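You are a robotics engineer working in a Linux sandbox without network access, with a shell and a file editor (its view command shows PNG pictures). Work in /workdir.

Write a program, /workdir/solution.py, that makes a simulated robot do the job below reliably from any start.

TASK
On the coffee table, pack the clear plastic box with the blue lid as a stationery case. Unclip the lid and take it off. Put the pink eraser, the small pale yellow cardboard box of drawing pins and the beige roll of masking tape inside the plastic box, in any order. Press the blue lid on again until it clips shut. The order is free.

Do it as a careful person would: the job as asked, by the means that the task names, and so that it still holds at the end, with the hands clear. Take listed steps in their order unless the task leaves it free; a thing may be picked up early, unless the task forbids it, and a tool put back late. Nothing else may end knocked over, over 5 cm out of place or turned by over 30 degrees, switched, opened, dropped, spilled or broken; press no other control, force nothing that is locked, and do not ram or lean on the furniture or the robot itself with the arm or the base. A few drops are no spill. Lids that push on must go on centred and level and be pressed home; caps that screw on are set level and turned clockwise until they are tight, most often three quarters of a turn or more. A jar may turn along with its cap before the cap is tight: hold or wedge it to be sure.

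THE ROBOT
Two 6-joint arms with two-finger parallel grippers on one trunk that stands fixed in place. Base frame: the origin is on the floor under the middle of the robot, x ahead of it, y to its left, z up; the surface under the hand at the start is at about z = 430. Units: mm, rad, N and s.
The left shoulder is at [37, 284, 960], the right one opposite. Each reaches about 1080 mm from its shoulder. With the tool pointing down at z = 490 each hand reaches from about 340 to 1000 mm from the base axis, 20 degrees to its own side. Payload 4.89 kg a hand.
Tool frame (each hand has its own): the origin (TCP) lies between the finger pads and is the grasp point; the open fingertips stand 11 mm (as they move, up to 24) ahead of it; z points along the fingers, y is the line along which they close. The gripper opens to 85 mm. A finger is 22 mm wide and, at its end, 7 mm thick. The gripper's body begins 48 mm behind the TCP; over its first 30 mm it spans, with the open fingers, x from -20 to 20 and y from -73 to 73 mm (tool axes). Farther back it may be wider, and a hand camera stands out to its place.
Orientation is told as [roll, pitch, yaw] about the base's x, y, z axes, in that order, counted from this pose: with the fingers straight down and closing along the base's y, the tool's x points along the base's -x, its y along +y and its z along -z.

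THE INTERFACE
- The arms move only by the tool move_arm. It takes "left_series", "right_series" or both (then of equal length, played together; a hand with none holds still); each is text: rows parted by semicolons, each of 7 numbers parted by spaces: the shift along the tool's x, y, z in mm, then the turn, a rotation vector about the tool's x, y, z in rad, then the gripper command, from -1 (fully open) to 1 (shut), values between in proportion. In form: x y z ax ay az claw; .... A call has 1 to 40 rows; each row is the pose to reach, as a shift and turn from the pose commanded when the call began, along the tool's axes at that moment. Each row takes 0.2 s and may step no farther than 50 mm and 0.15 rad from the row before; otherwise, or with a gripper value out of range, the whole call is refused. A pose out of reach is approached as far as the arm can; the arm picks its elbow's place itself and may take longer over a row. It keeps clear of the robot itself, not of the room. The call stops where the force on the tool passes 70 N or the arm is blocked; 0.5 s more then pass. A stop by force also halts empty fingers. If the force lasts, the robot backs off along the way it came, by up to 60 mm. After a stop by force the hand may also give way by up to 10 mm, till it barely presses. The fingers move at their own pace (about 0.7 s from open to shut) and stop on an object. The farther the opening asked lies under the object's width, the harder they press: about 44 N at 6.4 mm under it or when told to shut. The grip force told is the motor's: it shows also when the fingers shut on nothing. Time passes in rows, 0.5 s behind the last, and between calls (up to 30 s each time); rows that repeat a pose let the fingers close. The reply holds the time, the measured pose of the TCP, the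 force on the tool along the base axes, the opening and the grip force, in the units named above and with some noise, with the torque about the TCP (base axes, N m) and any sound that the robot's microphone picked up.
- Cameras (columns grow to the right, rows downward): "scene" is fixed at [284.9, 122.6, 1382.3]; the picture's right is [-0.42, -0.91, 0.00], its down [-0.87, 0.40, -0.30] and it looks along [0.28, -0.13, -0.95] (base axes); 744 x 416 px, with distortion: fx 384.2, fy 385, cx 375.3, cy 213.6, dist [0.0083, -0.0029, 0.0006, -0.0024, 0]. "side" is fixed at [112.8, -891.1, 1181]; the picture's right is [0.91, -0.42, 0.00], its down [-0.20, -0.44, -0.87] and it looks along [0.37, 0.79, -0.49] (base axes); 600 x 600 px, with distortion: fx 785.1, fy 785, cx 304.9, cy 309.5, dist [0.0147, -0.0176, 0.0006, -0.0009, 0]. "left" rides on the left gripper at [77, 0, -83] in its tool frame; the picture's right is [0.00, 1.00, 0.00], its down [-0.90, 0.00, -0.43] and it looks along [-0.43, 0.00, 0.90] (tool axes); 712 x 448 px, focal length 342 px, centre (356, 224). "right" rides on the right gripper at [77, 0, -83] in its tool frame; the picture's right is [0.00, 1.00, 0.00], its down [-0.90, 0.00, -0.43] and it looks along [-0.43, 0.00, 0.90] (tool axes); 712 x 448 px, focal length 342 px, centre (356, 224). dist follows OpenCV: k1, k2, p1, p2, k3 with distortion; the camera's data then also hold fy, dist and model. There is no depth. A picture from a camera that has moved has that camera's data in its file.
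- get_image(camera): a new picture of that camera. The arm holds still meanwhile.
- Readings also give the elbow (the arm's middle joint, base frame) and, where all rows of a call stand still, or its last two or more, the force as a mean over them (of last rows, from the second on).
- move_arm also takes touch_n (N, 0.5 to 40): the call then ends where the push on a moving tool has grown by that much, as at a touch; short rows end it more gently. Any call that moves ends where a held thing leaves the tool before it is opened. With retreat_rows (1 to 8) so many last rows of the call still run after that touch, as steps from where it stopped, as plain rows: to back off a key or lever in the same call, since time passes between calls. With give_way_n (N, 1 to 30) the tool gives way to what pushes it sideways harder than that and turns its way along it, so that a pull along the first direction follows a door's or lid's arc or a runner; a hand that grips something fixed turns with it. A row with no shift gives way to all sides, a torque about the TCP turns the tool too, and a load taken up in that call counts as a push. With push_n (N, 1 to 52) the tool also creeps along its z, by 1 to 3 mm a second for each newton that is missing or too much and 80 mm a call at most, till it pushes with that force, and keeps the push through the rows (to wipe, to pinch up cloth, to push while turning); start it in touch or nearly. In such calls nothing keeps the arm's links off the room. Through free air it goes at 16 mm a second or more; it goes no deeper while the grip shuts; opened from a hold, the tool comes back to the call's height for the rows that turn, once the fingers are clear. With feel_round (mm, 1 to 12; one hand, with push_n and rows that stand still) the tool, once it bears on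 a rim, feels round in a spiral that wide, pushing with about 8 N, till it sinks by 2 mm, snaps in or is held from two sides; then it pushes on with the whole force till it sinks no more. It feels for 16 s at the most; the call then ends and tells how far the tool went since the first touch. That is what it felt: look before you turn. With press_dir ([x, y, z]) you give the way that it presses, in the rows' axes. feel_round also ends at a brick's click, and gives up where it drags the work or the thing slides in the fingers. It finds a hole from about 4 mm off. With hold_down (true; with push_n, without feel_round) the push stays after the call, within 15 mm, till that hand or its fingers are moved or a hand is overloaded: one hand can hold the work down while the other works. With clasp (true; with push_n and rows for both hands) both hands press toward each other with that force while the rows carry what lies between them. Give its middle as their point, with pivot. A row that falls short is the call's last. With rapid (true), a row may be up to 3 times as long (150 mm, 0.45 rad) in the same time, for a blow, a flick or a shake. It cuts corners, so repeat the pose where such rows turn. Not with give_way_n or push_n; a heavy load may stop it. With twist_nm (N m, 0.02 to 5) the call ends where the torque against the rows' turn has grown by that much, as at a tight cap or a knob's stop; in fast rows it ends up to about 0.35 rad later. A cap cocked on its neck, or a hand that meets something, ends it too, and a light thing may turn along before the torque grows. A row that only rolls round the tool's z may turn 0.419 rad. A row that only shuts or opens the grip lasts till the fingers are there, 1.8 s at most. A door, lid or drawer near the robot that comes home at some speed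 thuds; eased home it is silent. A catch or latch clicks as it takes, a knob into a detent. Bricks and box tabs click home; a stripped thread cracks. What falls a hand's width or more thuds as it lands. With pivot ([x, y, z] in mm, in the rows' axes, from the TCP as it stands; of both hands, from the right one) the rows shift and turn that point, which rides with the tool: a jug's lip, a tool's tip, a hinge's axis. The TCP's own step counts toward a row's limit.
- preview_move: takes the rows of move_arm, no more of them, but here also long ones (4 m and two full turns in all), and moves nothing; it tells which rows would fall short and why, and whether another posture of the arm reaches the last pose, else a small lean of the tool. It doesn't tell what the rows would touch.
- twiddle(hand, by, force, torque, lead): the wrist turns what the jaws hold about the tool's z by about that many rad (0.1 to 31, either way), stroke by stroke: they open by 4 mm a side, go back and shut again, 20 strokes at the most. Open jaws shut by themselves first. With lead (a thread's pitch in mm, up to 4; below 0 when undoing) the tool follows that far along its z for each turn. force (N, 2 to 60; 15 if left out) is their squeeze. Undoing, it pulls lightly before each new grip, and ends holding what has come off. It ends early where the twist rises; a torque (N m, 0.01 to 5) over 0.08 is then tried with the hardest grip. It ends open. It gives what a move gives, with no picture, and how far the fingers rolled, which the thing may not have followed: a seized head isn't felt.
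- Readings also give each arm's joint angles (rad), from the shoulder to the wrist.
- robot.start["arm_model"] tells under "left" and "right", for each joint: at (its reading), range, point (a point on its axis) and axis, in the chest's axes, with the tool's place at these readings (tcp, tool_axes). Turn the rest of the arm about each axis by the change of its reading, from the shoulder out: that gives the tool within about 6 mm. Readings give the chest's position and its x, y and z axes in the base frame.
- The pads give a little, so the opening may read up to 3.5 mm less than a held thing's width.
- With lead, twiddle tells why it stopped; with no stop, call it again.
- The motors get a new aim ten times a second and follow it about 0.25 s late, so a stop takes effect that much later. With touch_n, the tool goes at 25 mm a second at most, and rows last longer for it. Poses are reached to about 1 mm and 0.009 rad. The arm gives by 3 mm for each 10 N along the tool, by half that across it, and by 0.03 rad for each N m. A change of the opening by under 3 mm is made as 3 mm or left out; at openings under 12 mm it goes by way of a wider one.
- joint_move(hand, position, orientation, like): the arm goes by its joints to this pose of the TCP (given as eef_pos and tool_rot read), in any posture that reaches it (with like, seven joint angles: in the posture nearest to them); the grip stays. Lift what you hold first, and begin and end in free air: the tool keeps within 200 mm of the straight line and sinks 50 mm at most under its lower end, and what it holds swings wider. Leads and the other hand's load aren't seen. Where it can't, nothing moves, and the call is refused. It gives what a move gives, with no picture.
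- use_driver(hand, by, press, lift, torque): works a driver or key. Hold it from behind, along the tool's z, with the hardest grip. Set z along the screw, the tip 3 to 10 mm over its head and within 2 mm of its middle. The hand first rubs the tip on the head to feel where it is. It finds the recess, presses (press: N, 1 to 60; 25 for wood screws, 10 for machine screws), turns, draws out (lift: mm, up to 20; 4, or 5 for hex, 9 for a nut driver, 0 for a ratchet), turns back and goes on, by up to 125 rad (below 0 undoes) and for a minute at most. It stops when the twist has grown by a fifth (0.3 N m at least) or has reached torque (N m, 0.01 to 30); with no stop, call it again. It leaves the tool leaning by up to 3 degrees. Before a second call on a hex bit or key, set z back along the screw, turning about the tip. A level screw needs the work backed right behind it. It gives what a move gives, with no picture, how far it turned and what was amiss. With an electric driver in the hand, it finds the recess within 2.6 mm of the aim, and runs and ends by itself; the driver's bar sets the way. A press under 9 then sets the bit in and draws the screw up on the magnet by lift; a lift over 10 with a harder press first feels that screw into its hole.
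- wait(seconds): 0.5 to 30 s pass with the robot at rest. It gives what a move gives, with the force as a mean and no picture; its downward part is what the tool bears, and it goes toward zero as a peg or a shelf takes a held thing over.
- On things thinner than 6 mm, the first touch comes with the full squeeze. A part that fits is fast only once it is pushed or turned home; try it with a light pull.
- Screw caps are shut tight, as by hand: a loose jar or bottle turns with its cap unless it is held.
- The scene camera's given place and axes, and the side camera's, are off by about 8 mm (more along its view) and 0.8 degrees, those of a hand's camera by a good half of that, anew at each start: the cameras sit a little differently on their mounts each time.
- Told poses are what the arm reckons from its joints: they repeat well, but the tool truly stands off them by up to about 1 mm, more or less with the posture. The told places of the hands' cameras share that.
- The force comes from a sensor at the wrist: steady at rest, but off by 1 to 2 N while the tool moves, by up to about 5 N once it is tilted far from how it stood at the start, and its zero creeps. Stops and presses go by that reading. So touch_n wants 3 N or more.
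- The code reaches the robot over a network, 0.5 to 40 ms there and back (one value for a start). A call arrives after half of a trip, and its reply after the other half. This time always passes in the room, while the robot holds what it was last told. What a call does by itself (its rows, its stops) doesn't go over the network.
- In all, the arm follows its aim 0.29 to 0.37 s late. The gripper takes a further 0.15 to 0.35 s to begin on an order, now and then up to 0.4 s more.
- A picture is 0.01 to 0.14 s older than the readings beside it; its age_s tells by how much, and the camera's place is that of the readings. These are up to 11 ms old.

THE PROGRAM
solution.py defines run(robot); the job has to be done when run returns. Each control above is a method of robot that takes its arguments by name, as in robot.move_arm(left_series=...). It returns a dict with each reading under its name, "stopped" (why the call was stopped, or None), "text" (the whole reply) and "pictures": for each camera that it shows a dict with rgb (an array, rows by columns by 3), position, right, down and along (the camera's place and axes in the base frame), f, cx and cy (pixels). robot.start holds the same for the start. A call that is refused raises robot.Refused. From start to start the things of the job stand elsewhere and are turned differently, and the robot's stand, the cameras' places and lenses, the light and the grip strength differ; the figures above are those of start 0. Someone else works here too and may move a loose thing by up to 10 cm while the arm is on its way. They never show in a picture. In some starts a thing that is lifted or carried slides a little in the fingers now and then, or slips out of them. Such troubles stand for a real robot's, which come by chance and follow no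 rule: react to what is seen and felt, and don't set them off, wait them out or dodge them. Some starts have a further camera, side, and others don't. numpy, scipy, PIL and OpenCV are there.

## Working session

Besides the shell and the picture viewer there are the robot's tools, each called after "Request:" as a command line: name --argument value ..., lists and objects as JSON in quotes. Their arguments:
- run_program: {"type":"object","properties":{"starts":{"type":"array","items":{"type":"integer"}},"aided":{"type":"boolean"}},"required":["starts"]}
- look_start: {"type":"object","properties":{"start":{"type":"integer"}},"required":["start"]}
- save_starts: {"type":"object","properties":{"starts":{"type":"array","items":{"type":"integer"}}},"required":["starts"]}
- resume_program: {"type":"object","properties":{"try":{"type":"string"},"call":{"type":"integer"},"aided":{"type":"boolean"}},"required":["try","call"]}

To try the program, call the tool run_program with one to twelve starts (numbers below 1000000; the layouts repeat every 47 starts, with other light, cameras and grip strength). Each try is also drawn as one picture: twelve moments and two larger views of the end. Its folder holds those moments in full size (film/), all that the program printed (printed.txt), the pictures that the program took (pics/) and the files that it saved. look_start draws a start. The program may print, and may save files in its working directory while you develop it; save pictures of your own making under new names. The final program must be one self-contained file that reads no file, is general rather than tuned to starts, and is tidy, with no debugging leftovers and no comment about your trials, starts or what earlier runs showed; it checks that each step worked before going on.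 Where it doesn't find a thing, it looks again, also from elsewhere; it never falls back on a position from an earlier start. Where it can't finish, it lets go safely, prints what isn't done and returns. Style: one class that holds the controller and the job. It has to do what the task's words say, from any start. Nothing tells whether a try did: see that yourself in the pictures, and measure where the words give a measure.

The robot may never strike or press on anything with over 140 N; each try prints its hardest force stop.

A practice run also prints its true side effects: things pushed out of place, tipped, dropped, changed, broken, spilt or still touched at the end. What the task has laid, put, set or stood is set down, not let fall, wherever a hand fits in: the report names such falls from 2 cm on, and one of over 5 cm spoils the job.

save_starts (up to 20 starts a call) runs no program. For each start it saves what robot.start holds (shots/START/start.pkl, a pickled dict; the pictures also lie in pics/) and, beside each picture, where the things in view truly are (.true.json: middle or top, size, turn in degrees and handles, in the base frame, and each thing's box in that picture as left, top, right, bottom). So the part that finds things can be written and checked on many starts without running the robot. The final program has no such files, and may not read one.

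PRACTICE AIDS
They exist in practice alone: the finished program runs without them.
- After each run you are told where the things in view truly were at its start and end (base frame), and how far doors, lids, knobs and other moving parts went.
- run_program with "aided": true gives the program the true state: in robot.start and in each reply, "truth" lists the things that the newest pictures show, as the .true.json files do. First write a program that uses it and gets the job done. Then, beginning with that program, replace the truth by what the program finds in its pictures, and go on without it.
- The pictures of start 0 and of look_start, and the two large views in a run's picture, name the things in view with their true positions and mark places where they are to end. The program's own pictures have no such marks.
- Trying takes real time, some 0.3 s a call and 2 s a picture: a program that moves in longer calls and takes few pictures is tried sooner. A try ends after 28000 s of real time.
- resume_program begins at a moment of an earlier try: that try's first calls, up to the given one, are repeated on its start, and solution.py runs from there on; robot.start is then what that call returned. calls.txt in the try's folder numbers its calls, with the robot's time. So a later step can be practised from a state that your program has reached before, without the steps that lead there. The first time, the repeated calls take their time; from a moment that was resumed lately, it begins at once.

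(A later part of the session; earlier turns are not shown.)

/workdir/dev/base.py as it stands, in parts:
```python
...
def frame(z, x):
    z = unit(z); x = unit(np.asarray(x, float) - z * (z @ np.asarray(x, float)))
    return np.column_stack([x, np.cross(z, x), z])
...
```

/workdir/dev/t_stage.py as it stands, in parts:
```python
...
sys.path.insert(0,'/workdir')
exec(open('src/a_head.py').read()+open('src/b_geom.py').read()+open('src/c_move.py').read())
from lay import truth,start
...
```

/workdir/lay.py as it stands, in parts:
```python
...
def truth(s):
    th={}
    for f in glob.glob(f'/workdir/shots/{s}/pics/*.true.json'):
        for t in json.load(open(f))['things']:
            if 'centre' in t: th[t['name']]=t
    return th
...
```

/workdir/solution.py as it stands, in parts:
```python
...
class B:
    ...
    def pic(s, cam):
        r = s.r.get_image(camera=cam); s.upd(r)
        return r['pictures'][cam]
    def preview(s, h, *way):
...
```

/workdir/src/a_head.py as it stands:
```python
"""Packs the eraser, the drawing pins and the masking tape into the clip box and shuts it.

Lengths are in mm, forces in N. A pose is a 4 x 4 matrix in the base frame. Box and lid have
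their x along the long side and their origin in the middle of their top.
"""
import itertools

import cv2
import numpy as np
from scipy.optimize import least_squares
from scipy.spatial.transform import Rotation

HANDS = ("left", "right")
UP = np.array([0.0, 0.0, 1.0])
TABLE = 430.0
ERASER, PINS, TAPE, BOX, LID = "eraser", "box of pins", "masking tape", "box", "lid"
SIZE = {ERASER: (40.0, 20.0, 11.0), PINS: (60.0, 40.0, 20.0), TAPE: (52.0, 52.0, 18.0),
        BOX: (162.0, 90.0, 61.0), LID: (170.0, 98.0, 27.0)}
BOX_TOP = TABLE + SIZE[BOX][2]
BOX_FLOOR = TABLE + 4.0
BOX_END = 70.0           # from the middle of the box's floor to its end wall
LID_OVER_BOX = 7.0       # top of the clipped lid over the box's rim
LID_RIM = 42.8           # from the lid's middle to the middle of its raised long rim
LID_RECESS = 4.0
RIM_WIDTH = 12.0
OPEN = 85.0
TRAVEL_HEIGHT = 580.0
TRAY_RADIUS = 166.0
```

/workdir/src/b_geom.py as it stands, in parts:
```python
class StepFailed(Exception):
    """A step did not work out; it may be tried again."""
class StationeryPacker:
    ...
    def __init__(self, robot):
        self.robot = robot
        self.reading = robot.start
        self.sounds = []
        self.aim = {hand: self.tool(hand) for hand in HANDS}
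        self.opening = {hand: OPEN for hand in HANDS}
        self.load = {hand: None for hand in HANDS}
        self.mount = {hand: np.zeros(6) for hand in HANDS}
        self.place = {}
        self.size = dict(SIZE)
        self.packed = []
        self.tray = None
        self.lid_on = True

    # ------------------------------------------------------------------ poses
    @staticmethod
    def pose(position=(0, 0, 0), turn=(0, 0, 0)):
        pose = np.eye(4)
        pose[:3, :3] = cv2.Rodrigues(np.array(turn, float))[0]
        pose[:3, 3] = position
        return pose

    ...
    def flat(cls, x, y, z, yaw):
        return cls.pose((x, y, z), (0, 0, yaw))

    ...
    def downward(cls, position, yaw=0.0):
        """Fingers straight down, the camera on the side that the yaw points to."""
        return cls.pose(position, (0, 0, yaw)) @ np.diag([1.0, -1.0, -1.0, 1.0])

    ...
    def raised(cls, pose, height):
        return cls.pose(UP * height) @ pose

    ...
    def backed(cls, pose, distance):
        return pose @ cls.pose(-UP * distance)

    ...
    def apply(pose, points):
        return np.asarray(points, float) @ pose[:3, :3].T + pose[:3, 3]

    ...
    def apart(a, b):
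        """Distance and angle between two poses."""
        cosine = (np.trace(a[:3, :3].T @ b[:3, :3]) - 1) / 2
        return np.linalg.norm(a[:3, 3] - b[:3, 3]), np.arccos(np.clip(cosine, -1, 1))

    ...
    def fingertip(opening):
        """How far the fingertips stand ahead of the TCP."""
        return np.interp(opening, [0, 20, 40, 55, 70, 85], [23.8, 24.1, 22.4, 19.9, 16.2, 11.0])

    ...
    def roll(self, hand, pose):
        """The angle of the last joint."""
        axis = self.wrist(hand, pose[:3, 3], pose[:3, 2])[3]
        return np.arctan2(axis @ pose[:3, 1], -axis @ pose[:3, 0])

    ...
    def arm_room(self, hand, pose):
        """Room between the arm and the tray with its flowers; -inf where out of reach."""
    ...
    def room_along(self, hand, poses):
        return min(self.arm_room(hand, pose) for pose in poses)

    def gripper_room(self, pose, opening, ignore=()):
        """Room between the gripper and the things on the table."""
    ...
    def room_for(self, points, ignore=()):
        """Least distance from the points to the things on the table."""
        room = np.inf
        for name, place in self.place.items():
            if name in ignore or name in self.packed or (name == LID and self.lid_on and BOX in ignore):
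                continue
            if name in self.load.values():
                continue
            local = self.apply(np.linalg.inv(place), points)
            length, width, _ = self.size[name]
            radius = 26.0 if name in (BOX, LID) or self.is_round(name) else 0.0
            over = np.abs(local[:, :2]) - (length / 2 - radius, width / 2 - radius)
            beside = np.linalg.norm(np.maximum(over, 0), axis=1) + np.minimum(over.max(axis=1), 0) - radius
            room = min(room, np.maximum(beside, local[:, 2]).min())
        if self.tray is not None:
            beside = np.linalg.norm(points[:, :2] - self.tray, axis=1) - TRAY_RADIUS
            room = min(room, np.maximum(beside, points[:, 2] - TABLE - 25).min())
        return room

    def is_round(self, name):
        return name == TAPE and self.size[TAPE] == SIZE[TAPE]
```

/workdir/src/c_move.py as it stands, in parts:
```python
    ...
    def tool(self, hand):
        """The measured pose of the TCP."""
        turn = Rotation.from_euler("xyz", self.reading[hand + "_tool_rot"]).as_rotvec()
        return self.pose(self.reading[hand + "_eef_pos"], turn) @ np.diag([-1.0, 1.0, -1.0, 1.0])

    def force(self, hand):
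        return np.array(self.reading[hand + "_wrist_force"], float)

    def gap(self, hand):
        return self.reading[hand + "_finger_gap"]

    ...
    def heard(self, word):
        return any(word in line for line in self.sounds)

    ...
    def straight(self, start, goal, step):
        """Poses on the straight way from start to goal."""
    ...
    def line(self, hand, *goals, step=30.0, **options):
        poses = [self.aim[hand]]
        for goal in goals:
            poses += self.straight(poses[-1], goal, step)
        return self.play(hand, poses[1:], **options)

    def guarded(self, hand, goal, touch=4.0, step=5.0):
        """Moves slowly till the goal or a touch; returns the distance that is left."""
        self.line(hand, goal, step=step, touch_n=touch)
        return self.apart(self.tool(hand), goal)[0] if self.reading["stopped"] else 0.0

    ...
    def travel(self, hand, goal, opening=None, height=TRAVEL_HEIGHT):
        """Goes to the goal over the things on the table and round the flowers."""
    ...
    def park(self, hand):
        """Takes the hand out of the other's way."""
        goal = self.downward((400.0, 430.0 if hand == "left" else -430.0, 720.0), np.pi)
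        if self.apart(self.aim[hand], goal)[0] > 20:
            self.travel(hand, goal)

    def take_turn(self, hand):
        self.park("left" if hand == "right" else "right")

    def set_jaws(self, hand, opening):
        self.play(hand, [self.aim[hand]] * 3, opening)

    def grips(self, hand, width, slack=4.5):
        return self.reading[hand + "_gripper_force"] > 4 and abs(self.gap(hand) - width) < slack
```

```bash
cd /workdir && cat > src/e_plan.py <<'EOF'

    # ------------------------------------------------------------------ grasps and free places

    def rim_grasp(self, along=0.0, side=1, yaw=0.0):
        """The pinch on one of the lid's raised long rims, in the lid's frame."""
        return self.downward((along, side * LID_RIM, self.fingertip(RIM_WIDTH) - LID_RECESS), yaw)

    def body_grasp(self, lean):
        """The grasp round the near end of the box, under the lid, in the box's frame."""
        tips = self.downward((-45.0, 0.0, 20.0 - SIZE[BOX][2])) @ self.pose(turn=(0, lean, 0))
        return self.backed(tips, self.fingertip(BOX_WAIST))

    def body_grasp_at(self, box):
        for lean in np.radians([61, 56, 66]):
            pose = box @ self.body_grasp(lean)
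            if self.room_along("right", [pose, self.backed(pose, 80)]) > 15:
                return self.body_grasp(lean)
        return None

    def reaches(self, hand, pose, lift=60.0):
        return self.room_along(hand, [pose, self.raised(pose, lift)]) > 15

    def box_grade(self, box):
        """0 where the box cannot be worked on, else how many hands reach into it."""
        lid = self.raised(box, LID_OVER_BOX)
        if self.body_grasp_at(box) is None:
            return 0
        if not all(self.reaches("left", lid @ self.rim_grasp(along)) for along in (-25, 20)):
            return 0
        return sum(any(self.reaches_inside(hand, box, self.downward((0, 0, 0), yaw)) for yaw in (0, np.pi))
                   for hand in HANDS)

    def reaches_inside(self, hand, box, grasp):
        return all(self.reaches(hand, box @ self.flat(along, 0, -35, np.pi / 2) @ grasp, 110)
                   for along in (-48, 48))

    def grasps(self, name):
        """Ways to take a small thing, the best first: (hand, grasp in its frame, width, fit for packing)."""
        length, width, height = self.size[name]
        found = []
        for hand, turn, lean in itertools.product(HANDS, range(0, 360, 30 if self.is_round(name) else 90),
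                                                  (0, 12, -12, 24, -24, 36, -36)):
            across = length if turn % 180 else width
            tilt = np.radians(lean)
            middle = self.downward((0, 0, -height / 2), np.radians(turn)) @ self.pose(turn=(0, tilt, 0))
            ahead = (height / 2 - min(5.0, height / 4) - 11.0 * abs(np.sin(tilt))) / np.cos(tilt)
            grasp = self.backed(middle, self.fingertip(across) - ahead)
            pose = self.place[name] @ grasp
            arm = self.room_along(hand, [pose, self.backed(pose, 110), self.raised(pose, 90)])
            if arm < 5:
                continue
            room = min(self.gripper_room(self.backed(pose, back), across + 16, [name]) for back in (0, 15, 35))
            if room < -1:
                continue
            square = self.flat(0, 0, 0, -np.radians(turn)) @ grasp
            fit = across == width and abs(lean) < 15 and any(
                self.reaches_inside(hand, self.place[BOX], self.flat(0, 0, 0, yaw) @ square) for yaw in (0, np.pi))
            cost = (abs(lean) + 30 * (not fit) + 8 * max(0, 8 - room) + 1.5 * max(0, 45 - arm)
                    + abs(self.roll(hand, pose)))
            found.append((cost, hand, grasp, across, fit))
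        return [entry[1:] for entry in sorted(found, key=lambda entry: entry[0])]

    def outline(self, name, margin=0.0):
        """A grid of points over the thing's footprint, in its frame."""
        length, width, height = self.size[name]
        xs, ys = (np.linspace(-side / 2 - margin, side / 2 + margin, int(side / 12) + 2) for side in (length, width))
        return np.array([(x, y, -height) for x in xs for y in ys])

    def free_places(self, name, yaws, clearance):
        """Places on the bare table round the box, those with the most room first."""
        box, found = self.place[BOX], []
        footprint, wider = self.outline(name), self.outline(name, 15.0)
        for u, v, yaw in itertools.product(range(-180, 161, 20), range(-200, 301, 20), yaws):
            place = box @ self.flat(u, v, TABLE + self.size[name][2] - BOX_TOP, yaw)
            if not self.on_table(self.apply(place, wider)):
                continue
            room = self.room_for(self.apply(place, footprint), [name])
            if room > 10:
                found.append((max(0.0, clearance - room) + 0.08 * np.hypot(u, v), place))
        return [place for _, place in sorted(found, key=lambda entry: entry[0])]
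EOF
cat > src/f_job.py <<'EOF'

    # ------------------------------------------------------------------ handling

    def close_in(self, hand, name, grasp, opening, distances=(110.0, 45.0), **options):
        """Nears a grasp in stages and looks at the thing at each; returns the grasp's pose."""
        self.take_turn(hand)
        for distance in distances:
            self.travel(hand, self.backed(self.place[name] @ grasp, distance), opening, **options)
            self.confirm(hand, name)
        return self.place[name] @ grasp

    def withdraw(self, hand, opening, distance=70.0):
        self.set_jaws(hand, opening)
        self.load[hand] = None
        self.line(hand, self.backed(self.tool(hand), distance), step=15.0)

    def carry(self, hand, name, place, grasp, clearance=CARRY_HEIGHT):
        """Brings the held thing, with its foot at the given height, to above its place."""
        height = clearance + self.size[name][2] + (place @ grasp)[2, 3] - place[2, 3]
        goal = place @ grasp
        self.travel(hand, self.raised(goal, height - goal[2, 3]), height=height)
        self.check_hold(hand)

    def check_hold(self, hand):
        if self.reading[hand + "_gripper_force"] < 4 or self.gap(hand) < self.width[hand] - 4.5:
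            name, self.load[hand] = self.load[hand], None
            self.lose(name, self.tool(hand)[:3, 3])
            raise StepFailed(f"the {name} slipped out of the fingers")

    def set_down(self, hand, name, place, grasp):
        """Sets the held thing on the table."""
        self.carry(hand, name, place, grasp)
        self.line(hand, self.raised(place @ grasp, 14.0), step=12.0)
        self.guarded(hand, self.raised(place @ grasp, -1.0), step=2.0)
        self.check_hold(hand)
        self.place[name] = place
        self.withdraw(hand, self.width[hand] + 14.0)

    def pinch_lid(self, hand, grasp):
        """Feels for the lid's recess with one finger and pinches the rim; returns the lid's pose."""
        pose = self.close_in(hand, LID, grasp, PINCH_OPENING)
        self.line(hand, self.backed(pose, 9.0), step=12.0)
        left_over = self.guarded(hand, self.backed(pose, -5.0), touch=3.0, step=1.5)
        if not 0 < left_over < 8.0:
            raise StepFailed("the lid's recess is not where it was seen")
        self.line(hand, self.backed(self.aim[hand], self.fingertip(RIM_WIDTH) - self.fingertip(PINCH_OPENING)), step=2.0)
        self.set_jaws(hand, 0.0)
        if not self.grips(hand, RIM_WIDTH, 2.5):
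            raise StepFailed("the pinch missed the lid's rim")
        self.load[hand], self.width[hand] = LID, RIM_WIDTH

    def hold_box(self):
        grasp = self.body_grasp_at(self.place[BOX])
        self.take_turn("right")
        self.travel("right", self.backed(self.place[BOX] @ grasp, 80.0), OPEN)
        self.confirm("right", LID)
        pose = self.place[BOX] @ grasp
        self.line("right", self.backed(pose, 62.0), step=12.0)
        if self.guarded("right", pose, touch=6.0) > 6.0:
            raise StepFailed("the fingers met something on their way round the box")
        self.set_jaws("right", 0.0)
        if not self.grips("right", BOX_WAIST):
            raise StepFailed("the grasp missed the box")
        self.load["right"], self.width["right"] = BOX, BOX_WAIST
        return grasp

    # ------------------------------------------------------------------ the job

    def bring_box_near(self):
        """Shifts the shut box where the hands cannot all work on it."""
        box = self.place[BOX]
        best = 200.0 * (2 - self.box_grade(box)) ** 2, box
        footprint = self.outline(BOX, 4.0)
        shifts = itertools.product(range(-160, 41, 20), range(-100, 101, 20), np.radians([0, -12, 12, -24, 24]))
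        for dx, dy, turn in sorted(shifts, key=lambda shift: np.hypot(*shift[:2]) + 150 * abs(shift[2])):
            cost = np.hypot(dx, dy) + 150 * abs(turn)
            if cost >= best[0]:
                break
            place = self.pose((dx, dy, 0)) @ box @ self.flat(0, 0, 0, turn)
            way = self.straight(box, place, 20.0)
            room = min(self.room_for(self.apply(pose, footprint), [BOX, LID]) for pose in way)
            final = self.room_for(self.apply(place, footprint), [BOX, LID])
            if room > 4 and self.on_table(self.apply(place, footprint)):
                cost += 200.0 * (2 - self.box_grade(place)) ** 2 + 3 * max(0.0, 30 - final)
                best = min(best, (cost, place), key=lambda entry: entry[0])
        place = best[1]
        if self.box_grade(place) == 0:
            raise StepFailed("the box stands where the hands cannot open it")
        if place is box:
            return
        grasp = self.body_grasp_at(box)
        if grasp is not None and self.reaches("right", place @ grasp):
            hand, grasp = "right", self.hold_box()
        else:
            hand, grasp = "left", self.raised(self.rim_grasp(), LID_OVER_BOX)
            self.pinch_lid(hand, self.rim_grasp())
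        shift = place @ np.linalg.inv(self.place[BOX])
        start = self.aim[hand]
        self.line(hand, self.raised(start, 1.5), self.raised(shift @ start, 1.5), shift @ start, step=8.0)
        self.check_hold(hand)
        self.put_lid(self.raised(place, LID_OVER_BOX))
        self.withdraw(hand, self.width[hand] + 20.0, 80.0)

    def unclip(self):
        self.hold_box()
        self.pinch_lid("left", self.rim_grasp(-25.0))
        self.sounds.clear()
        start = self.aim["left"]
        self.line("left", self.raised(start, 24.0), step=2.0, loaded=True)
        self.clipped = self.clipped and not self.heard("pop")
        self.check_hold("left")
        if self.reading["stopped"] or self.force("left")[2] < -6:
            raise StepFailed("the lid did not come off")
        self.clipped = False
        self.withdraw("right", OPEN, 90.0)

    def take_lid_off(self):
        self.inspect(LID)
        if self.clipped:
            self.bring_box_near()
            self.unclip()
            grasp = self.rim_grasp(-25.0)
        elif self.room_for(self.apply(self.place[LID], self.outline(LID)), [LID]) > 5:
            return
        else:
            grasp = self.rim_grasp()
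            self.pinch_lid("left", grasp)
        for place in self.free_places(LID, [0.0], 50.0):
            if all(self.reaches("left", place @ self.rim_grasp(along), 130.0) for along in (-25, 15)):
                self.set_down("left", LID, place, grasp)
                return
        raise StepFailed("there is no free place for the lid")

    def pick(self, name):
        """Takes a small thing; returns the hand, the grasp and whether it can go into the box so."""
        options = self.grasps(name)
        if not options:
            raise StepFailed(f"no hand can take the {name}")
        hand, grasp, across, fit = options[0]
        pose = self.close_in(hand, name, grasp, across + 16.0)
        self.line(hand, self.backed(pose, 32.0), step=12.0)
        if self.guarded(hand, pose) > 3.0:
            raise StepFailed(f"the fingers met something beside the {name}")
        self.set_jaws(hand, across - SQUEEZE)
        if not self.grips(hand, across):
            raise StepFailed(f"the grasp missed the {name}")
        self.load[hand], self.width[hand] = name, across
        return hand, grasp, fit

    def pack(self, name):
        for _ in range(3):
            if name not in self.place:
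                self.search(name)
            hand, grasp, fit = self.pick(name)
            if fit:
                self.put_in(hand, name, grasp)
                return
            self.set_nearer(hand, name, grasp)
        raise StepFailed(f"the {name} cannot be held so that it goes into the box")

    def set_nearer(self, hand, name, grasp):
        """Sets a thing down where it can be taken anew with a grasp that is fit for packing."""
        yaws = [0.0] if self.is_round(name) else [0.0, np.pi / 2]
        for place in self.free_places(name, yaws, 55.0)[:60]:
            self.place[name] = place
            turns = range(0, 360, 30 if self.is_round(name) else 180)
            turned = [place @ self.flat(0, 0, 0, np.radians(turn)) for turn in turns]
            turned = [pose for pose in turned if self.reaches(hand, pose @ grasp, 100.0)
                      and self.gripper_room(pose @ grasp, self.width[hand] + 16) > 5]
            options = self.grasps(name) if turned else []
            if options and options[0][3]:
                now = self.roll(hand, self.aim[hand])
                self.set_down(hand, name, min(turned, key=lambda pose: abs(self.roll(hand, pose @ grasp) - now)), grasp)
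                return
        raise StepFailed(f"there is no free place for the {name}")

    def put_in(self, hand, name, grasp):
        """Sets the held thing on the box's floor, lengthwise across the box."""
        _, width, height = self.size[name]
        grasp = self.flat(0, 0, 0, np.pi / 2 - np.arctan2(grasp[1, 1], grasp[0, 1])) @ grasp
        now = self.roll(hand, self.aim[hand])
        options = [self.flat(0, 0, 0, yaw) @ grasp for yaw in (0, np.pi)]
        options = [option for option in options if self.reaches_inside(hand, self.place[BOX], option)]
        grasp = min(options, key=lambda option: abs(
            self.roll(hand, self.place[BOX] @ self.flat(0, 0, 0, np.pi / 2) @ option) - now))
        slot = self.flat(SLOT[name], 0, BOX_FLOOR + height - BOX_TOP, np.pi / 2)
        for _ in range(3):
            self.carry(hand, name, self.place[BOX] @ slot, grasp)
            before = self.place[BOX]
            self.confirm(hand, BOX)
            break
        pose = self.place[BOX] @ slot @ grasp
        self.line(hand, self.raised(pose, BOX_TOP + 6.0 - BOX_FLOOR), step=8.0)
        left_over = self.guarded(hand, self.raised(pose, -2.0), step=4.0)
        print(name, "left over", left_over)
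        self.check_hold(hand)
        if left_over > SIZE[BOX][2] - 12.0 - height:
            raise StepFailed(f"the {name} does not go into the box")
        self.packed.append(name)
        self.withdraw(hand, width + 5.0, 80.0)
        if name != PINS:
            self.push_to_end(hand, name, pose)

    def push_to_end(self, hand, name, pose):
        """Makes room in the middle of the box."""
        _, width, height = self.size[name]
        side = np.sign(SLOT[name])
        box = self.place[BOX]
        yaw = self.yaw(np.linalg.inv(box) @ pose)
        tips = BOX_FLOOR + 4.0 + self.fingertip(0) - BOX_TOP
        start = box @ self.downward((SLOT[name] - side * (width / 2 + 16.0), 0, tips), yaw)
        end = box @ self.downward((side * (BOX_END - width - 7.5), 0, tips), yaw)
        self.line(hand, self.raised(start, 70.0), self.raised(start, 70.0), self.raised(start, 30.0), step=12.0, opening=0.0)
        if self.guarded(hand, start) < 4.0:
            self.guarded(hand, end, step=4.0)
            self.line(hand, self.pose(-4.0 * side * box[:3, 0]) @ self.aim[hand], step=4.0)
        self.line(hand, self.raised(self.aim[hand], 90.0), step=15.0)

    def lay_lid_on(self):
        """Hooks the lid over one end of the box, then over one side, and lets it down level."""
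        hand, grasp = "left", self.rim_grasp()
        self.inspect(BOX)
        self.pinch_lid(hand, grasp)
        seat = self.raised(self.place[BOX], LID_OVER_BOX)
        self.carry(hand, LID, seat, grasp, BOX_TOP + 12.0)
        self.confirm(hand, BOX)
        seat = self.raised(self.place[BOX], LID_OVER_BOX)

        def hinged(point, shift, turn):
            return seat @ self.pose(np.add(point, shift), np.radians(turn)) @ self.pose(np.negative(point)) @ grasp

        tab, skirt = (83.0, 0.0, -27.0), (0.0, 47.0, -17.0)
        self.line(hand, hinged(tab, (4, 0, 28), (0, 6, 0)), step=8.0)
        if self.guarded(hand, hinged(tab, (4, 0, 14), (0, 6, 0)), step=2.0) > 2:
            raise StepFailed("the lid's tab does not pass the end of the box")
        self.line(hand, hinged(tab, (-5.5, 0, 14), (0, 6, 0)), hinged(tab, (-5.5, 0, 14), (0, 6, 0)), hinged(tab, (-4, 0, 14), (0, 6, 0)), step=2.0)
        self.line(hand, hinged(skirt, (-4, 4.5, 14), (-12, 0, 0)), step=5.0)
        left_over = self.guarded(hand, hinged(skirt, (-4, 4.5, 4), (-12, 0, 0)), step=2.0)
        print("hook left over", left_over)
        self.line(hand, hinged(skirt, (-4, -4, 4), (-12, 0, 0)), step=2.0)
        self.line(hand, hinged(skirt, (-4, -4, 3), (0, 0, 0)), step=5.0)
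        self.check_hold(hand)
        self.place[LID] = seat @ self.pose((-4, -4, 0))
        self.withdraw(hand, PINCH_OPENING)

    def press_lid(self):
        hand = "left" if self.reaches("left", self.place[LID] @ self.downward((0, 0, 20))) else "right"
        grasp = self.downward((0, 0, self.fingertip(0) - LID_RECESS), np.pi if hand == "right" else 0.0)
        pose = self.close_in(hand, LID, grasp, 0.0, distances=(90.0,))
        self.line(hand, self.backed(pose, 20.0), step=15.0)
        left_over = self.guarded(hand, self.backed(pose, -4.0), touch=3.0, step=2.0)
        print("press touch", self.tool(hand)[2, 3], left_over)
        self.sounds.clear()
        while not self.heard("snap") and self.force(hand)[2] < 52.0 and not self.reading["stopped"] or not self.sounds and self.force(hand)[2] < 5:
            self.line(hand, self.backed(self.aim[hand], -2.0), step=1.0, loaded=True)
            print(self.tool(hand)[2, 3], self.force(hand))
        self.clipped = self.heard("snap")
        self.line(hand, self.backed(self.aim[hand], 110.0), step=10.0)
        if not self.clipped:
            raise StepFailed("the lid does not clip")

    def run(self):
        self.survey()
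        self.take_lid_off()
        for name in (TAPE, ERASER, PINS):
            self.pack(name)
        self.lay_lid_on()
        self.press_lid()
        for hand in HANDS:
            self.park(hand)
EOF
```

```text
(no output)
```

```bash
cd /workdir && python - <<'EOF'
import re
s=open('src/a_head.py').read()
s=s.replace('''OPEN = 85.0
''','''BOX_WAIST = 78.5         # width of the box where it is held
SLOT = {TAPE: 14.0, ERASER: -29.0, PINS: -16.0}    # where each thing is set down, along the box
OPEN = 85.0
PINCH_OPENING = 34.0
SQUEEZE = 3.0
CARRY_HEIGHT = BOX_TOP + 16.0
''')
open('src/a_head.py','w').write(s)
s=open('src/b_geom.py').read()
s=s.replace('''        self.lid_on = True
''','''        self.clipped = True
        self.width = {hand: 0.0 for hand in HANDS}
        self.last_seen = {}
''')
s=s.replace('''            if name in ignore or name in self.packed or (name == LID and self.lid_on and BOX in ignore):
                continue
            if name in self.load.values():
                continue
''','''            if name in ignore or name in self.packed or name in self.load.values():
                continue
''')
open('src/b_geom.py','w').write(s)
s=open('src/c_move.py').read()
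s=s.replace('''(400.0, 430.0 if hand == "left" else -430.0, 720.0)''','''(420.0, 420.0 if hand == "left" else -420.0, 750.0)''')
open('src/c_move.py','w').write(s)
EOF
cat > src/d_look.py <<'EOF'

    # ------------------------------------------------------------------ looking

    def view_of(self, camera, picture):
        told = self.pose(picture["position"])
        axes = np.column_stack([picture[axis] for axis in ("right", "down", "along")])
        told[:3, :3] = Rotation.from_matrix(axes).as_matrix()
        view = dict(picture, camera=camera, told=told)
        if camera in HANDS:
            view.update(tool=self.tool(camera), gap=self.gap(camera), load=self.load[camera])
        return view

    def shoot(self, camera):
        self.note(self.robot.get_image(camera=camera))
        return self.view_of(camera, self.reading["pictures"][camera])

    def viewpoints(self, hand, target, distance):
        """Tool poses all round the target that show it in the free part of the hand's picture."""
        sight = np.array([77.0, 0.0, -83.0]) + distance * np.array([-np.sin(0.22), 0.0, np.cos(0.22)])
        poses = []
        for yaw in np.radians(np.arange(0, 360, 30)):
            for lean in (0.0, 0.2, 0.4):
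                pose = self.downward(target, yaw) @ self.pose(turn=(0, -lean, 0)) @ self.pose(-sight)
                if self.arm_room(hand, pose) > 30 and abs(self.roll(hand, pose)) < 2.8:
                    poses.append(pose)
                    break
        return poses

    def look_at(self, target, distance, hands=HANDS):
        """A picture of the target by the free hand that gets there most easily, or None."""
        options = [(self.apart(self.aim[hand], pose)[0] + 900 * (1 + pose[2, 2]) ** 0.5
                    + 40 * abs(self.roll(hand, pose) - self.roll(hand, self.aim[hand])), hand, pose)
                   for hand in hands for pose in self.viewpoints(hand, target, distance)]
        if not options:
            return None
        _, hand, pose = min(options, key=lambda option: option[0])
        self.take_turn(hand)
        self.travel(hand, pose, OPEN)
        return self.shoot(hand)

    def put_lid(self, place):
        self.place[LID] = place
        if self.clipped:
            self.place[BOX] = self.raised(place, -LID_OVER_BOX)

    def spot(self, name, view, near=None):
        """Looks for the thing in the picture and notes its place."""
        place = self.locate(name, view, near)
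        if place is None:
            return False
        heading = self.place[name][:3, 0] if name in self.place else np.array([1.0, 1.0, 0.0])
        if self.is_round(name):
            place = self.flat(*place[:3, 3], np.arctan2(heading[1], heading[0]))
        elif place[:3, 0] @ heading < 0:
            place = place @ self.flat(0, 0, 0, np.pi)
        if name == LID:
            self.put_lid(place)
        else:
            self.place[name] = place
        return True

    def lose(self, name, position):
        self.last_seen[name] = np.array([*position[:2], TABLE])
        self.place.pop(name, None)

    def confirm(self, hand, name):
        """Takes a new picture and corrects the thing's place; fails where it is not there."""
        before = self.place[name]
        if not self.spot(name, self.shoot(hand), before[:3, 3]):
            self.lose(name, before[:3, 3])
            raise StepFailed(f"the {name} is no longer where it was")
        distance, angle = self.apart(before, self.place[name])
        if distance > 15.0 or angle > 0.2:
            raise StepFailed(f"the {name} has moved")

    def inspect(self, name):
        """Takes a close look at the thing from above."""
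        if name not in self.place:
            self.search(name)
        position = self.place[name][:3, 3]
        view = self.look_at(position, 230.0)
        if view is None or not self.spot(name, view, position):
            self.lose(name, position)
            raise StepFailed(f"the {name} is no longer where it was")

    def lookouts(self):
        return self.apply(self.place[BOX], [(u, v, TABLE - BOX_TOP) for u, v in (
            (40, 190), (-130, -110), (-150, 200), (170, 100), (40, -150), (-170, -310), (0, 380))])

    def search(self, name):
        """Looks for a thing, first where it was last seen and then all round the box."""
        first = [self.last_seen[name]] if name in self.last_seen else []
        for target in first + list(self.lookouts()):
            view = self.look_at(target, 360.0)
            if view is not None and self.spot(name, view):
                return
        raise StepFailed(f"the {name} is nowhere to be seen")

    def calibration_views(self, hand):
        poses = self.viewpoints(hand, self.place[LID][:3, 3], 215.0)
        chosen = max(itertools.combinations(poses, 3), key=lambda three: min(
            self.apart(a, b)[1] for a, b in itertools.combinations(three, 2)))
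        chosen = sorted(chosen, key=lambda pose: self.roll(hand, pose))
        if self.roll(hand, self.aim[hand]) > 0:
            chosen.reverse()
        self.take_turn(hand)
        views = []
        for pose in chosen:
            self.travel(hand, pose, OPEN)
            views.append(self.shoot(hand))
        return views

    def survey(self):
        views = [self.view_of(camera, picture) for camera, picture in self.robot.start["pictures"].items()]
        self.tray = self.find_tray(views)
        for hand in HANDS:
            self.park(hand)
        views.append(self.shoot("scene"))
        any(self.spot(LID, view) for view in views)
        for hand in ("right", "left"):
            views += self.calibration_views(hand)
        for target in self.lookouts():
            view = self.look_at(target, 360.0)
            if view is not None:
                views.append(view)
        for name in (TAPE, ERASER, PINS):
            any(self.spot(name, view) for view in views[::-1])
EOF
cat > dev/log.py <<'EOF'


class Dev(StationeryPacker):
    NAMES = {ERASER: "pink eraser", PINS: "drawing pin box", TAPE: "masking tape roll", BOX: "food box", LID: "lid"}

    def __init__(self, robot):
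        self.truth, self.log, self.tag = {}, [], "start"
        super().__init__(robot)
        self.learn(robot.start)

    def learn(self, reply):
        self.fresh = {t["name"]: t for t in reply.get("truth") or [] if "centre" in t}
        self.truth.update(self.fresh)

    def note(self, reply):
        super().note(reply)
        for line in reply["text"].splitlines():
            if line.startswith(("heard", "left hand out", "right hand out")) or (line.startswith("stopped") and "as was asked" not in line):
                print("   t%.1f" % reply["time"], line[:170])

    def view_of(self, camera, picture):
        view = super().view_of(camera, picture)
        self.learn(self.reading)
        import sys
        frames, f = [], sys._getframe()
        while f:
            frames.append(f.f_code.co_name + (":" + str(f.f_locals["name"]) if "name" in f.f_locals and f.f_code.co_name in ("confirm", "inspect", "search") else "")); f = f.f_back
        view["truth"] = self.fresh
        self.log.append(dict({k: v for k, v in view.items() if k != "rgb"}, png=cv2.imencode(".png", view["rgb"])[1], stack=frames[:8],
                             place=dict(self.place), packed=list(self.packed), clipped=self.clipped, mount=dict(self.mount), time=self.reading["time"]))
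        return view

    def true_pose(self, name, table=None):
        t = (self.truth if table is None else table).get(self.NAMES[name])
        return t and self.flat(*t["centre"][:2], t["foot_top_z"][1], np.radians(t["yaw"]))

    def tell(self, label):
        box = self.true_pose(BOX)
        if box is None:
            return
        if box[:3, 0] @ self.place.get(BOX, box)[:3, 0] < 0:
            box = box @ self.flat(0, 0, 0, np.pi)
        text = "box %s y%d" % (box[:2, 3], np.degrees(self.yaw(box)))
        for name in (LID, TAPE, ERASER, PINS):
            t = self.truth.get(self.NAMES[name])
            if t:
                rel = np.linalg.inv(box) @ self.true_pose(name)
                text += " | %s (%.0f %.0f) y%.0f t%d z%.0f-%.0f" % (name[:4], *rel[:2, 3], np.degrees(self.yaw(rel)), t["tilt"], *t["foot_top_z"])
        print("t%.0f" % self.reading["time"], label, text)

    def save(self):
        import pickle
        pickle.dump(self.log, open("views.pkl", "wb"))
EOF
cat > dev/aid.py <<'EOF'


class Aided(Dev):
    def locate(self, name, view, near=None):
        return self.true_pose(name, view["truth"])

    def find_tray(self, views):
        box = self.true_pose(BOX) @ self.flat(0, 0, 0, np.pi)
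        self.table = box
        return self.apply(box, (48, -420, 0))[:2]

    def on_table(self, points):
        local = self.apply(np.linalg.inv(self.table), points)
        return np.abs(local[:, 0]).max() < 230 and local[:, 1].max() < 330

    def put_in(self, hand, name, grasp):
        super().put_in(hand, name, grasp)
        self.travel(hand, self.raised(self.aim[hand], 50), OPEN)
        self.shoot(hand)
        self.tell("after " + name)

    def carry(self, hand, name, place, grasp, clearance=CARRY_HEIGHT):
        print("carry", hand, name, "gap", self.gap(hand), self.reading[hand + "_gripper_force"])
        super().carry(hand, name, place, grasp, clearance)
        if name == LID:
            self.shoot(hand)
            self.tell("carried")

    def guarded(self, hand, goal, touch=4.0, step=5.0):
        left = super().guarded(hand, goal, touch, step)
        if left:
            print("   touch", hand, "left %.1f" % left, self.tool(hand)[:3, 3].round(1))
        return left

    def press_lid(self):
        self.inspect(LID); self.tell("laid")
        super().press_lid()
        self.inspect(LID); self.tell("pressed")


def run(robot):
    job = Aided(robot)
    try:
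        job.run()
    except StepFailed as failure:
        import traceback
        print("FAILED", failure, [f.name for f in traceback.extract_tb(failure.__traceback__)])
        job.shoot("left"); job.shoot("right"); job.tell("end")
    finally:
        job.save()
EOF
cat > build.sh <<'EOF'
#!/bin/bash
cd /workdir
cat src/[a-f]_*.py "$@" > solution.py
python -c "import ast;ast.parse(open('solution.py').read())"
EOF
chmod +x build.sh; ./build.sh dev/log.py dev/aid.py; wc solution.py
```

```text
  904  4869 43062 solution.py
```

Request:
run_program --starts '[0,7]' --aided true

```text
start 0: the program crashed; ended at 5 s after 3 calls; force stops 0; side effects: none; picture: runs/014_start0/film.png
truly, at the start (base frame, mm): food box middle [644.0, -63.0, 460.0], turned -135.0 degrees; pink eraser middle [790.0, -119.0, 435.0], turned 116.0 degrees; drawing pin box middle [564.0, 16.0, 440.0], turned -146.0 degrees; masking tape roll middle [477.0, 157.0, 439.0], turned -19.0 degrees; tied bunch of tulips middle [940.0, -319.0, 678.0], turned -135.0 degrees; frosted candle glass middle [866.0, -365.0, 472.0], turned -135.0 degrees; glass jar with ribbon middle [940.0, -319.0, 521.0], turned -160.0 degrees; lid middle [644.0, -63.0, 489.0], turned -135.0 degrees; hearth-side leaf support middle [734.0, -214.0, 395.0], slid to 0.0 (shut 0.0, open 150.0); round silver tray middle [975.0, -326.0, 441.0], turned -135.0 degrees; hearth-side table leaf middle [629.0, -319.0, 298.0], turned to -0.0 degrees (shut 0.0, open 90.0); marble coaster middle [1053.0, -283.0, 462.0], turned -103.0 degrees
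truly, at the end (base frame, mm): food box middle [644.0, -63.0, 460.0], turned -135.0 degrees; pink eraser middle [790.0, -119.0, 435.0], turned 116.0 degrees; drawing pin box middle [564.0, 16.0, 440.0], turned -146.0 degrees; masking tape roll middle [477.0, 157.0, 439.0], turned -19.0 degrees
truly, parts that move: hearth-side leaf support slides from 0 (shut) to 150 (open) mm: 0 at the start, 0 to 0 on the way, 0 at the end; hearth-side table leaf turns from 0 (shut) to 90 (open) degrees: -0 at the start, -0 to -0 on the way, -0 at the end
Traceback (most recent call last):
  File "solution.py", line 898, in run
    job.run()
    ~~~~~~~^^
  File "solution.py", line 794, in run
    self.survey()
    ~~~~~~~~~~~^^
  File "solution.py", line 442, in survey
    views.append(self.shoot("scene"))
                 ~~~~~~~~~~^^^^^^^^^
  File "solution.py", line 339, in shoot
    return self.view_of(camera, self.reading["pictures"][camera])
           ~~~~~~~~~~~~^^^^^^^^^^^^^^^^^^^^^^^^^^^^^^^^^^^^^^^^^^
  File "solution.py", line 831, in view_of
    place=dict(self.place), packed=list(self.packed), clipped=self.clipped, mount=dict(self.mount), time=self.reading["time"]))
                                                                                                         ~~~~~~~~~~~~^^^^^^^^
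KeyError: 'time'

start 7: the program crashed; ended at 5 s after 3 calls; force stops 0; side effects: none; picture: runs/014_start7/film.png
truly, at the start (base frame, mm): food box middle [706.0, -71.0, 460.0], turned -135.0 degrees; pink eraser middle [858.0, -116.0, 435.0], turned 97.0 degrees; drawing pin box middle [482.0, 1.0, 440.0], turned 109.0 degrees; masking tape roll middle [750.0, 148.0, 439.0], turned 53.0 degrees; lid middle [706.0, -71.0, 489.0], turned -135.0 degrees; tied bunch of tulips middle [1002.0, -327.0, 678.0], turned -135.0 degrees; frosted candle glass middle [928.0, -373.0, 472.0], turned -135.0 degrees; glass jar with ribbon middle [1002.0, -327.0, 521.0], turned -160.0 degrees; hearth-side table leaf middle [699.0, -319.0, 298.0], turned to -0.0 degrees (shut 0.0, open 90.0)
truly, at the end (base frame, mm): food box middle [706.0, -71.0, 460.0], turned -135.0 degrees; pink eraser middle [858.0, -116.0, 435.0], turned 97.0 degrees; drawing pin box middle [482.0, 1.0, 440.0], turned 109.0 degrees; masking tape roll middle [750.0, 148.0, 439.0], turned 53.0 degrees
truly, parts that move: hearth-side table leaf turns from 0 (shut) to 90 (open) degrees: -0 at the start, -0 to -0 on the way, -0 at the end
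Traceback (most recent call last):
  File "solution.py", line 898, in run
    job.run()
    ~~~~~~~^^
  File "solution.py", line 794, in run
    self.survey()
    ~~~~~~~~~~~^^
  File "solution.py", line 442, in survey
    views.append(self.shoot("scene"))
                 ~~~~~~~~~~^^^^^^^^^
  File "solution.py", line 339, in shoot
    return self.view_of(camera, self.reading["pictures"][camera])
           ~~~~~~~~~~~~^^^^^^^^^^^^^^^^^^^^^^^^^^^^^^^^^^^^^^^^^^
  File "solution.py", line 831, in view_of
    place=dict(self.place), packed=list(self.packed), clipped=self.clipped, mount=dict(self.mount), time=self.reading["time"]))
                                                                                                         ~~~~~~~~~~~~^^^^^^^^
KeyError: 'time'
```

```bash
cd /workdir && python - <<'EOF'
s=open('src/d_look.py').read()
s=s.replace('''        self.note(self.robot.get_image(camera=camera))
        return self.view_of(camera, self.reading["pictures"][camera])
''','''        return self.view_of(camera, self.robot.get_image(camera=camera)["pictures"][camera])
''')
open('src/d_look.py','w').write(s)
s=open('dev/log.py').read()
s=s.replace('''    def view_of(self, camera, picture):
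        view = super().view_of(camera, picture)
        self.learn(self.reading)
''','''    def shoot(self, camera):
        reply = self.robot.get_image(camera=camera)
        self.learn(reply)
        return self.view_of(camera, reply["pictures"][camera])

    def view_of(self, camera, picture):
        view = super().view_of(camera, picture)
''')
open('dev/log.py','w').write(s)
EOF
./build.sh dev/log.py dev/aid.py
```

```text
(no output)
```

Request:
run_program --starts '[0,7]' --aided true

```text
start 0: the program ran to its end; ended at 93 s after 55 calls; force stops 0; side effects: food box tipped; food box was pushed out of place; food box is still touched; picture: runs/015_start0/film.png
truly, at the start (base frame, mm): food box middle [644.0, -63.0, 460.0], turned -135.0 degrees; pink eraser middle [790.0, -119.0, 435.0], turned 116.0 degrees; drawing pin box middle [564.0, 16.0, 440.0], turned -146.0 degrees; masking tape roll middle [477.0, 157.0, 439.0], turned -19.0 degrees; tied bunch of tulips middle [940.0, -319.0, 678.0], turned -135.0 degrees; frosted candle glass middle [866.0, -365.0, 472.0], turned -135.0 degrees; glass jar with ribbon middle [940.0, -319.0, 521.0], turned -160.0 degrees; lid middle [644.0, -63.0, 489.0], turned -135.0 degrees; hearth-side leaf support middle [734.0, -214.0, 395.0], slid to 0.0 (shut 0.0, open 150.0); round silver tray middle [975.0, -326.0, 441.0], turned -135.0 degrees; hearth-side table leaf middle [629.0, -319.0, 298.0], turned to -0.0 degrees (shut 0.0, open 90.0); marble coaster middle [1053.0, -283.0, 462.0], turned -103.0 degrees
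truly, at the end (base frame, mm): food box middle [388.0, -420.0, 701.0], turned 1.0 degrees; pink eraser middle [790.0, -119.0, 435.0], turned 116.0 degrees; food box top [411.0, -420.0, 688.0], turned 1.0 degrees; drawing pin box middle [564.0, 16.0, 440.0], turned -146.0 degrees; masking tape roll middle [477.0, 157.0, 439.0], turned -19.0 degrees; lid middle [362.0, -420.0, 714.0], turned 1.0 degrees; hearth-side leaf support middle [734.0, -214.0, 395.0], slid to 0.0 (shut 0.0, open 150.0); hearth-side table leaf middle [629.0, -319.0, 298.0], turned to -0.0 degrees (shut 0.0, open 90.0); frosted candle glass middle [866.0, -365.0, 472.0], turned -135.0 degrees; glass jar with ribbon middle [940.0, -319.0, 521.0], turned -160.0 degrees
truly, parts that move: hearth-side leaf support slides from 0 (shut) to 150 (open) mm: 0 at the start, 0 to 0 on the way, 0 at the end; hearth-side table leaf turns from 0 (shut) to 90 (open) degrees: -0 at the start, -0 to -0 on the way, -0 at the end
FAILED the lid has moved ['run', 'run', 'take_lid_off', 'unclip', 'pinch_lid', 'close_in', 'confirm']
t93 end box [ 388. -420.] y1 | lid (-26 0) y-0 t63 z635-793 | mask (99 575) y-20 t0 z430-448 | eras (407 294) y115 t0 z430-441 | box  (184 433) y-147 t0 z430-450

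start 7: the program ran to its end; ended at 95 s after 55 calls; force stops 0; side effects: food box tipped; food box was pushed out of place; food box is still touched; picture: runs/015_start7/film.png
truly, at the start (base frame, mm): food box middle [706.0, -71.0, 460.0], turned -135.0 degrees; pink eraser middle [858.0, -116.0, 435.0], turned 97.0 degrees; drawing pin box middle [482.0, 1.0, 440.0], turned 109.0 degrees; masking tape roll middle [750.0, 148.0, 439.0], turned 53.0 degrees; lid middle [706.0, -71.0, 489.0], turned -135.0 degrees; tied bunch of tulips middle [1002.0, -327.0, 678.0], turned -135.0 degrees; frosted candle glass middle [928.0, -373.0, 472.0], turned -135.0 degrees; glass jar with ribbon middle [1002.0, -327.0, 521.0], turned -160.0 degrees; hearth-side table leaf middle [699.0, -319.0, 298.0], turned to -0.0 degrees (shut 0.0, open 90.0)
truly, at the end (base frame, mm): food box middle [388.0, -420.0, 702.0], turned -1.0 degrees; pink eraser middle [858.0, -116.0, 435.0], turned 97.0 degrees; food box top [411.0, -420.0, 689.0], turned -1.0 degrees; drawing pin box middle [482.0, 1.0, 440.0], turned 109.0 degrees; masking tape roll middle [750.0, 148.0, 439.0], turned 53.0 degrees; lid middle [363.0, -420.0, 716.0], turned -1.0 degrees; hearth-side table leaf middle [699.0, -319.0, 298.0], turned to -0.0 degrees (shut 0.0, open 90.0); frosted candle glass middle [928.0, -373.0, 472.0], turned -135.0 degrees; glass jar with ribbon middle [1002.0, -327.0, 521.0], turned -160.0 degrees
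truly, parts that move: hearth-side table leaf turns from 0 (shut) to 90 (open) degrees: -0 at the start, -0 to -0 on the way, -0 at the end
FAILED the lid has moved ['run', 'run', 'take_lid_off', 'unclip', 'pinch_lid', 'close_in', 'confirm']
t94 end box [ 388. -420.] y-1 | lid (-25 -0) y0 t61 z637-794 | mask (352 574) y54 t0 z430-448 | eras (465 312) y98 t0 z430-441 | box  (87 423) y110 t0 z430-450
```

```bash
cd /workdir && python - <<'EOF'
s=open('src/c_move.py').read()
s=s.replace('''        self.park("left" if hand == "right" else "right")
''','''        other = "left" if hand == "right" else "right"
        if self.load[other] is None:
            self.park(other)
''')
open('src/c_move.py','w').write(s)
s=open('src/f_job.py').read()
a=s.index('    def bring_box_near'); b=s.index('    def unclip')
s=s[:a]+'''    def shift_box(self, place):
        """Slides the shut box to the place."""
        grasp = self.body_grasp_at(self.place[BOX])
        if grasp is not None and self.reaches("right", place @ grasp):
            hand = "right"
            self.hold_box()
        else:
            hand = "left"
            self.pinch_lid(hand, self.rim_grasp())
        shift = place @ np.linalg.inv(self.place[BOX])
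        start = self.aim[hand]
        self.line(hand, self.raised(start, 1.5), self.raised(shift @ start, 1.5), shift @ start, step=8.0)
        self.check_hold(hand)
        self.put_lid(self.raised(place, LID_OVER_BOX))
        self.withdraw(hand, self.width[hand] + 20.0, 80.0)

'''+s[b:]
s=s.replace('''            self.bring_box_near()
''','''            place = self.work_place()
            if place is not self.place[BOX]:
                self.home = self.place[BOX]
                self.shift_box(place)
''')
s=s.replace('''        self.press_lid()
        for hand''','''        self.press_lid()
        if self.home is not None:
            distance, angle = self.apart(self.home, self.place[BOX])
            if distance > 25 or angle > 0.25:
                self.shift_box(self.home)
        for hand''')
open('src/f_job.py','w').write(s)
s=open('src/e_plan.py').read()
s=s.replace('''    def reaches_inside(''','''    def work_place(self):
        """The nearest place for the box where the hands can work on it."""
        penalty = (1000.0, 20.0, 0.0)
        box = self.place[BOX]
        best = penalty[self.box_grade(box)], box
        footprint = self.outline(BOX, 4.0)
        shifts = itertools.product(range(-160, 41, 15), range(-105, 106, 15), np.radians([0, -10, 10, -20, 20]))
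        for cost, dx, dy, turn in sorted((np.hypot(dx, dy) + 120 * abs(turn), dx, dy, turn) for dx, dy, turn in shifts):
            if cost >= best[0]:
                break
            place = self.pose((dx, dy, 0)) @ box @ self.flat(0, 0, 0, turn)
            rooms = [self.room_for(self.apply(pose, footprint), [BOX, LID]) for pose in self.straight(box, place, 20.0)]
            if min(rooms) > 4 and self.on_table(self.apply(place, footprint)):
                cost += penalty[self.box_grade(place)] + 3 * max(0.0, 30 - rooms[-1])
                best = min(best, (cost, place), key=lambda entry: entry[0])
        if best[0] >= penalty[0]:
            raise StepFailed("the box stands where the hands cannot open it")
        return best[1]

    def reaches_inside(''')
open('src/e_plan.py','w').write(s)
s=open('src/b_geom.py').read()
s=s.replace('''        self.last_seen = {}
''','''        self.last_seen = {}
        self.home = None
''')
open('src/b_geom.py','w').write(s)
EOF
./build.sh dev/log.py dev/aid.py
```

```text
(no output)
```

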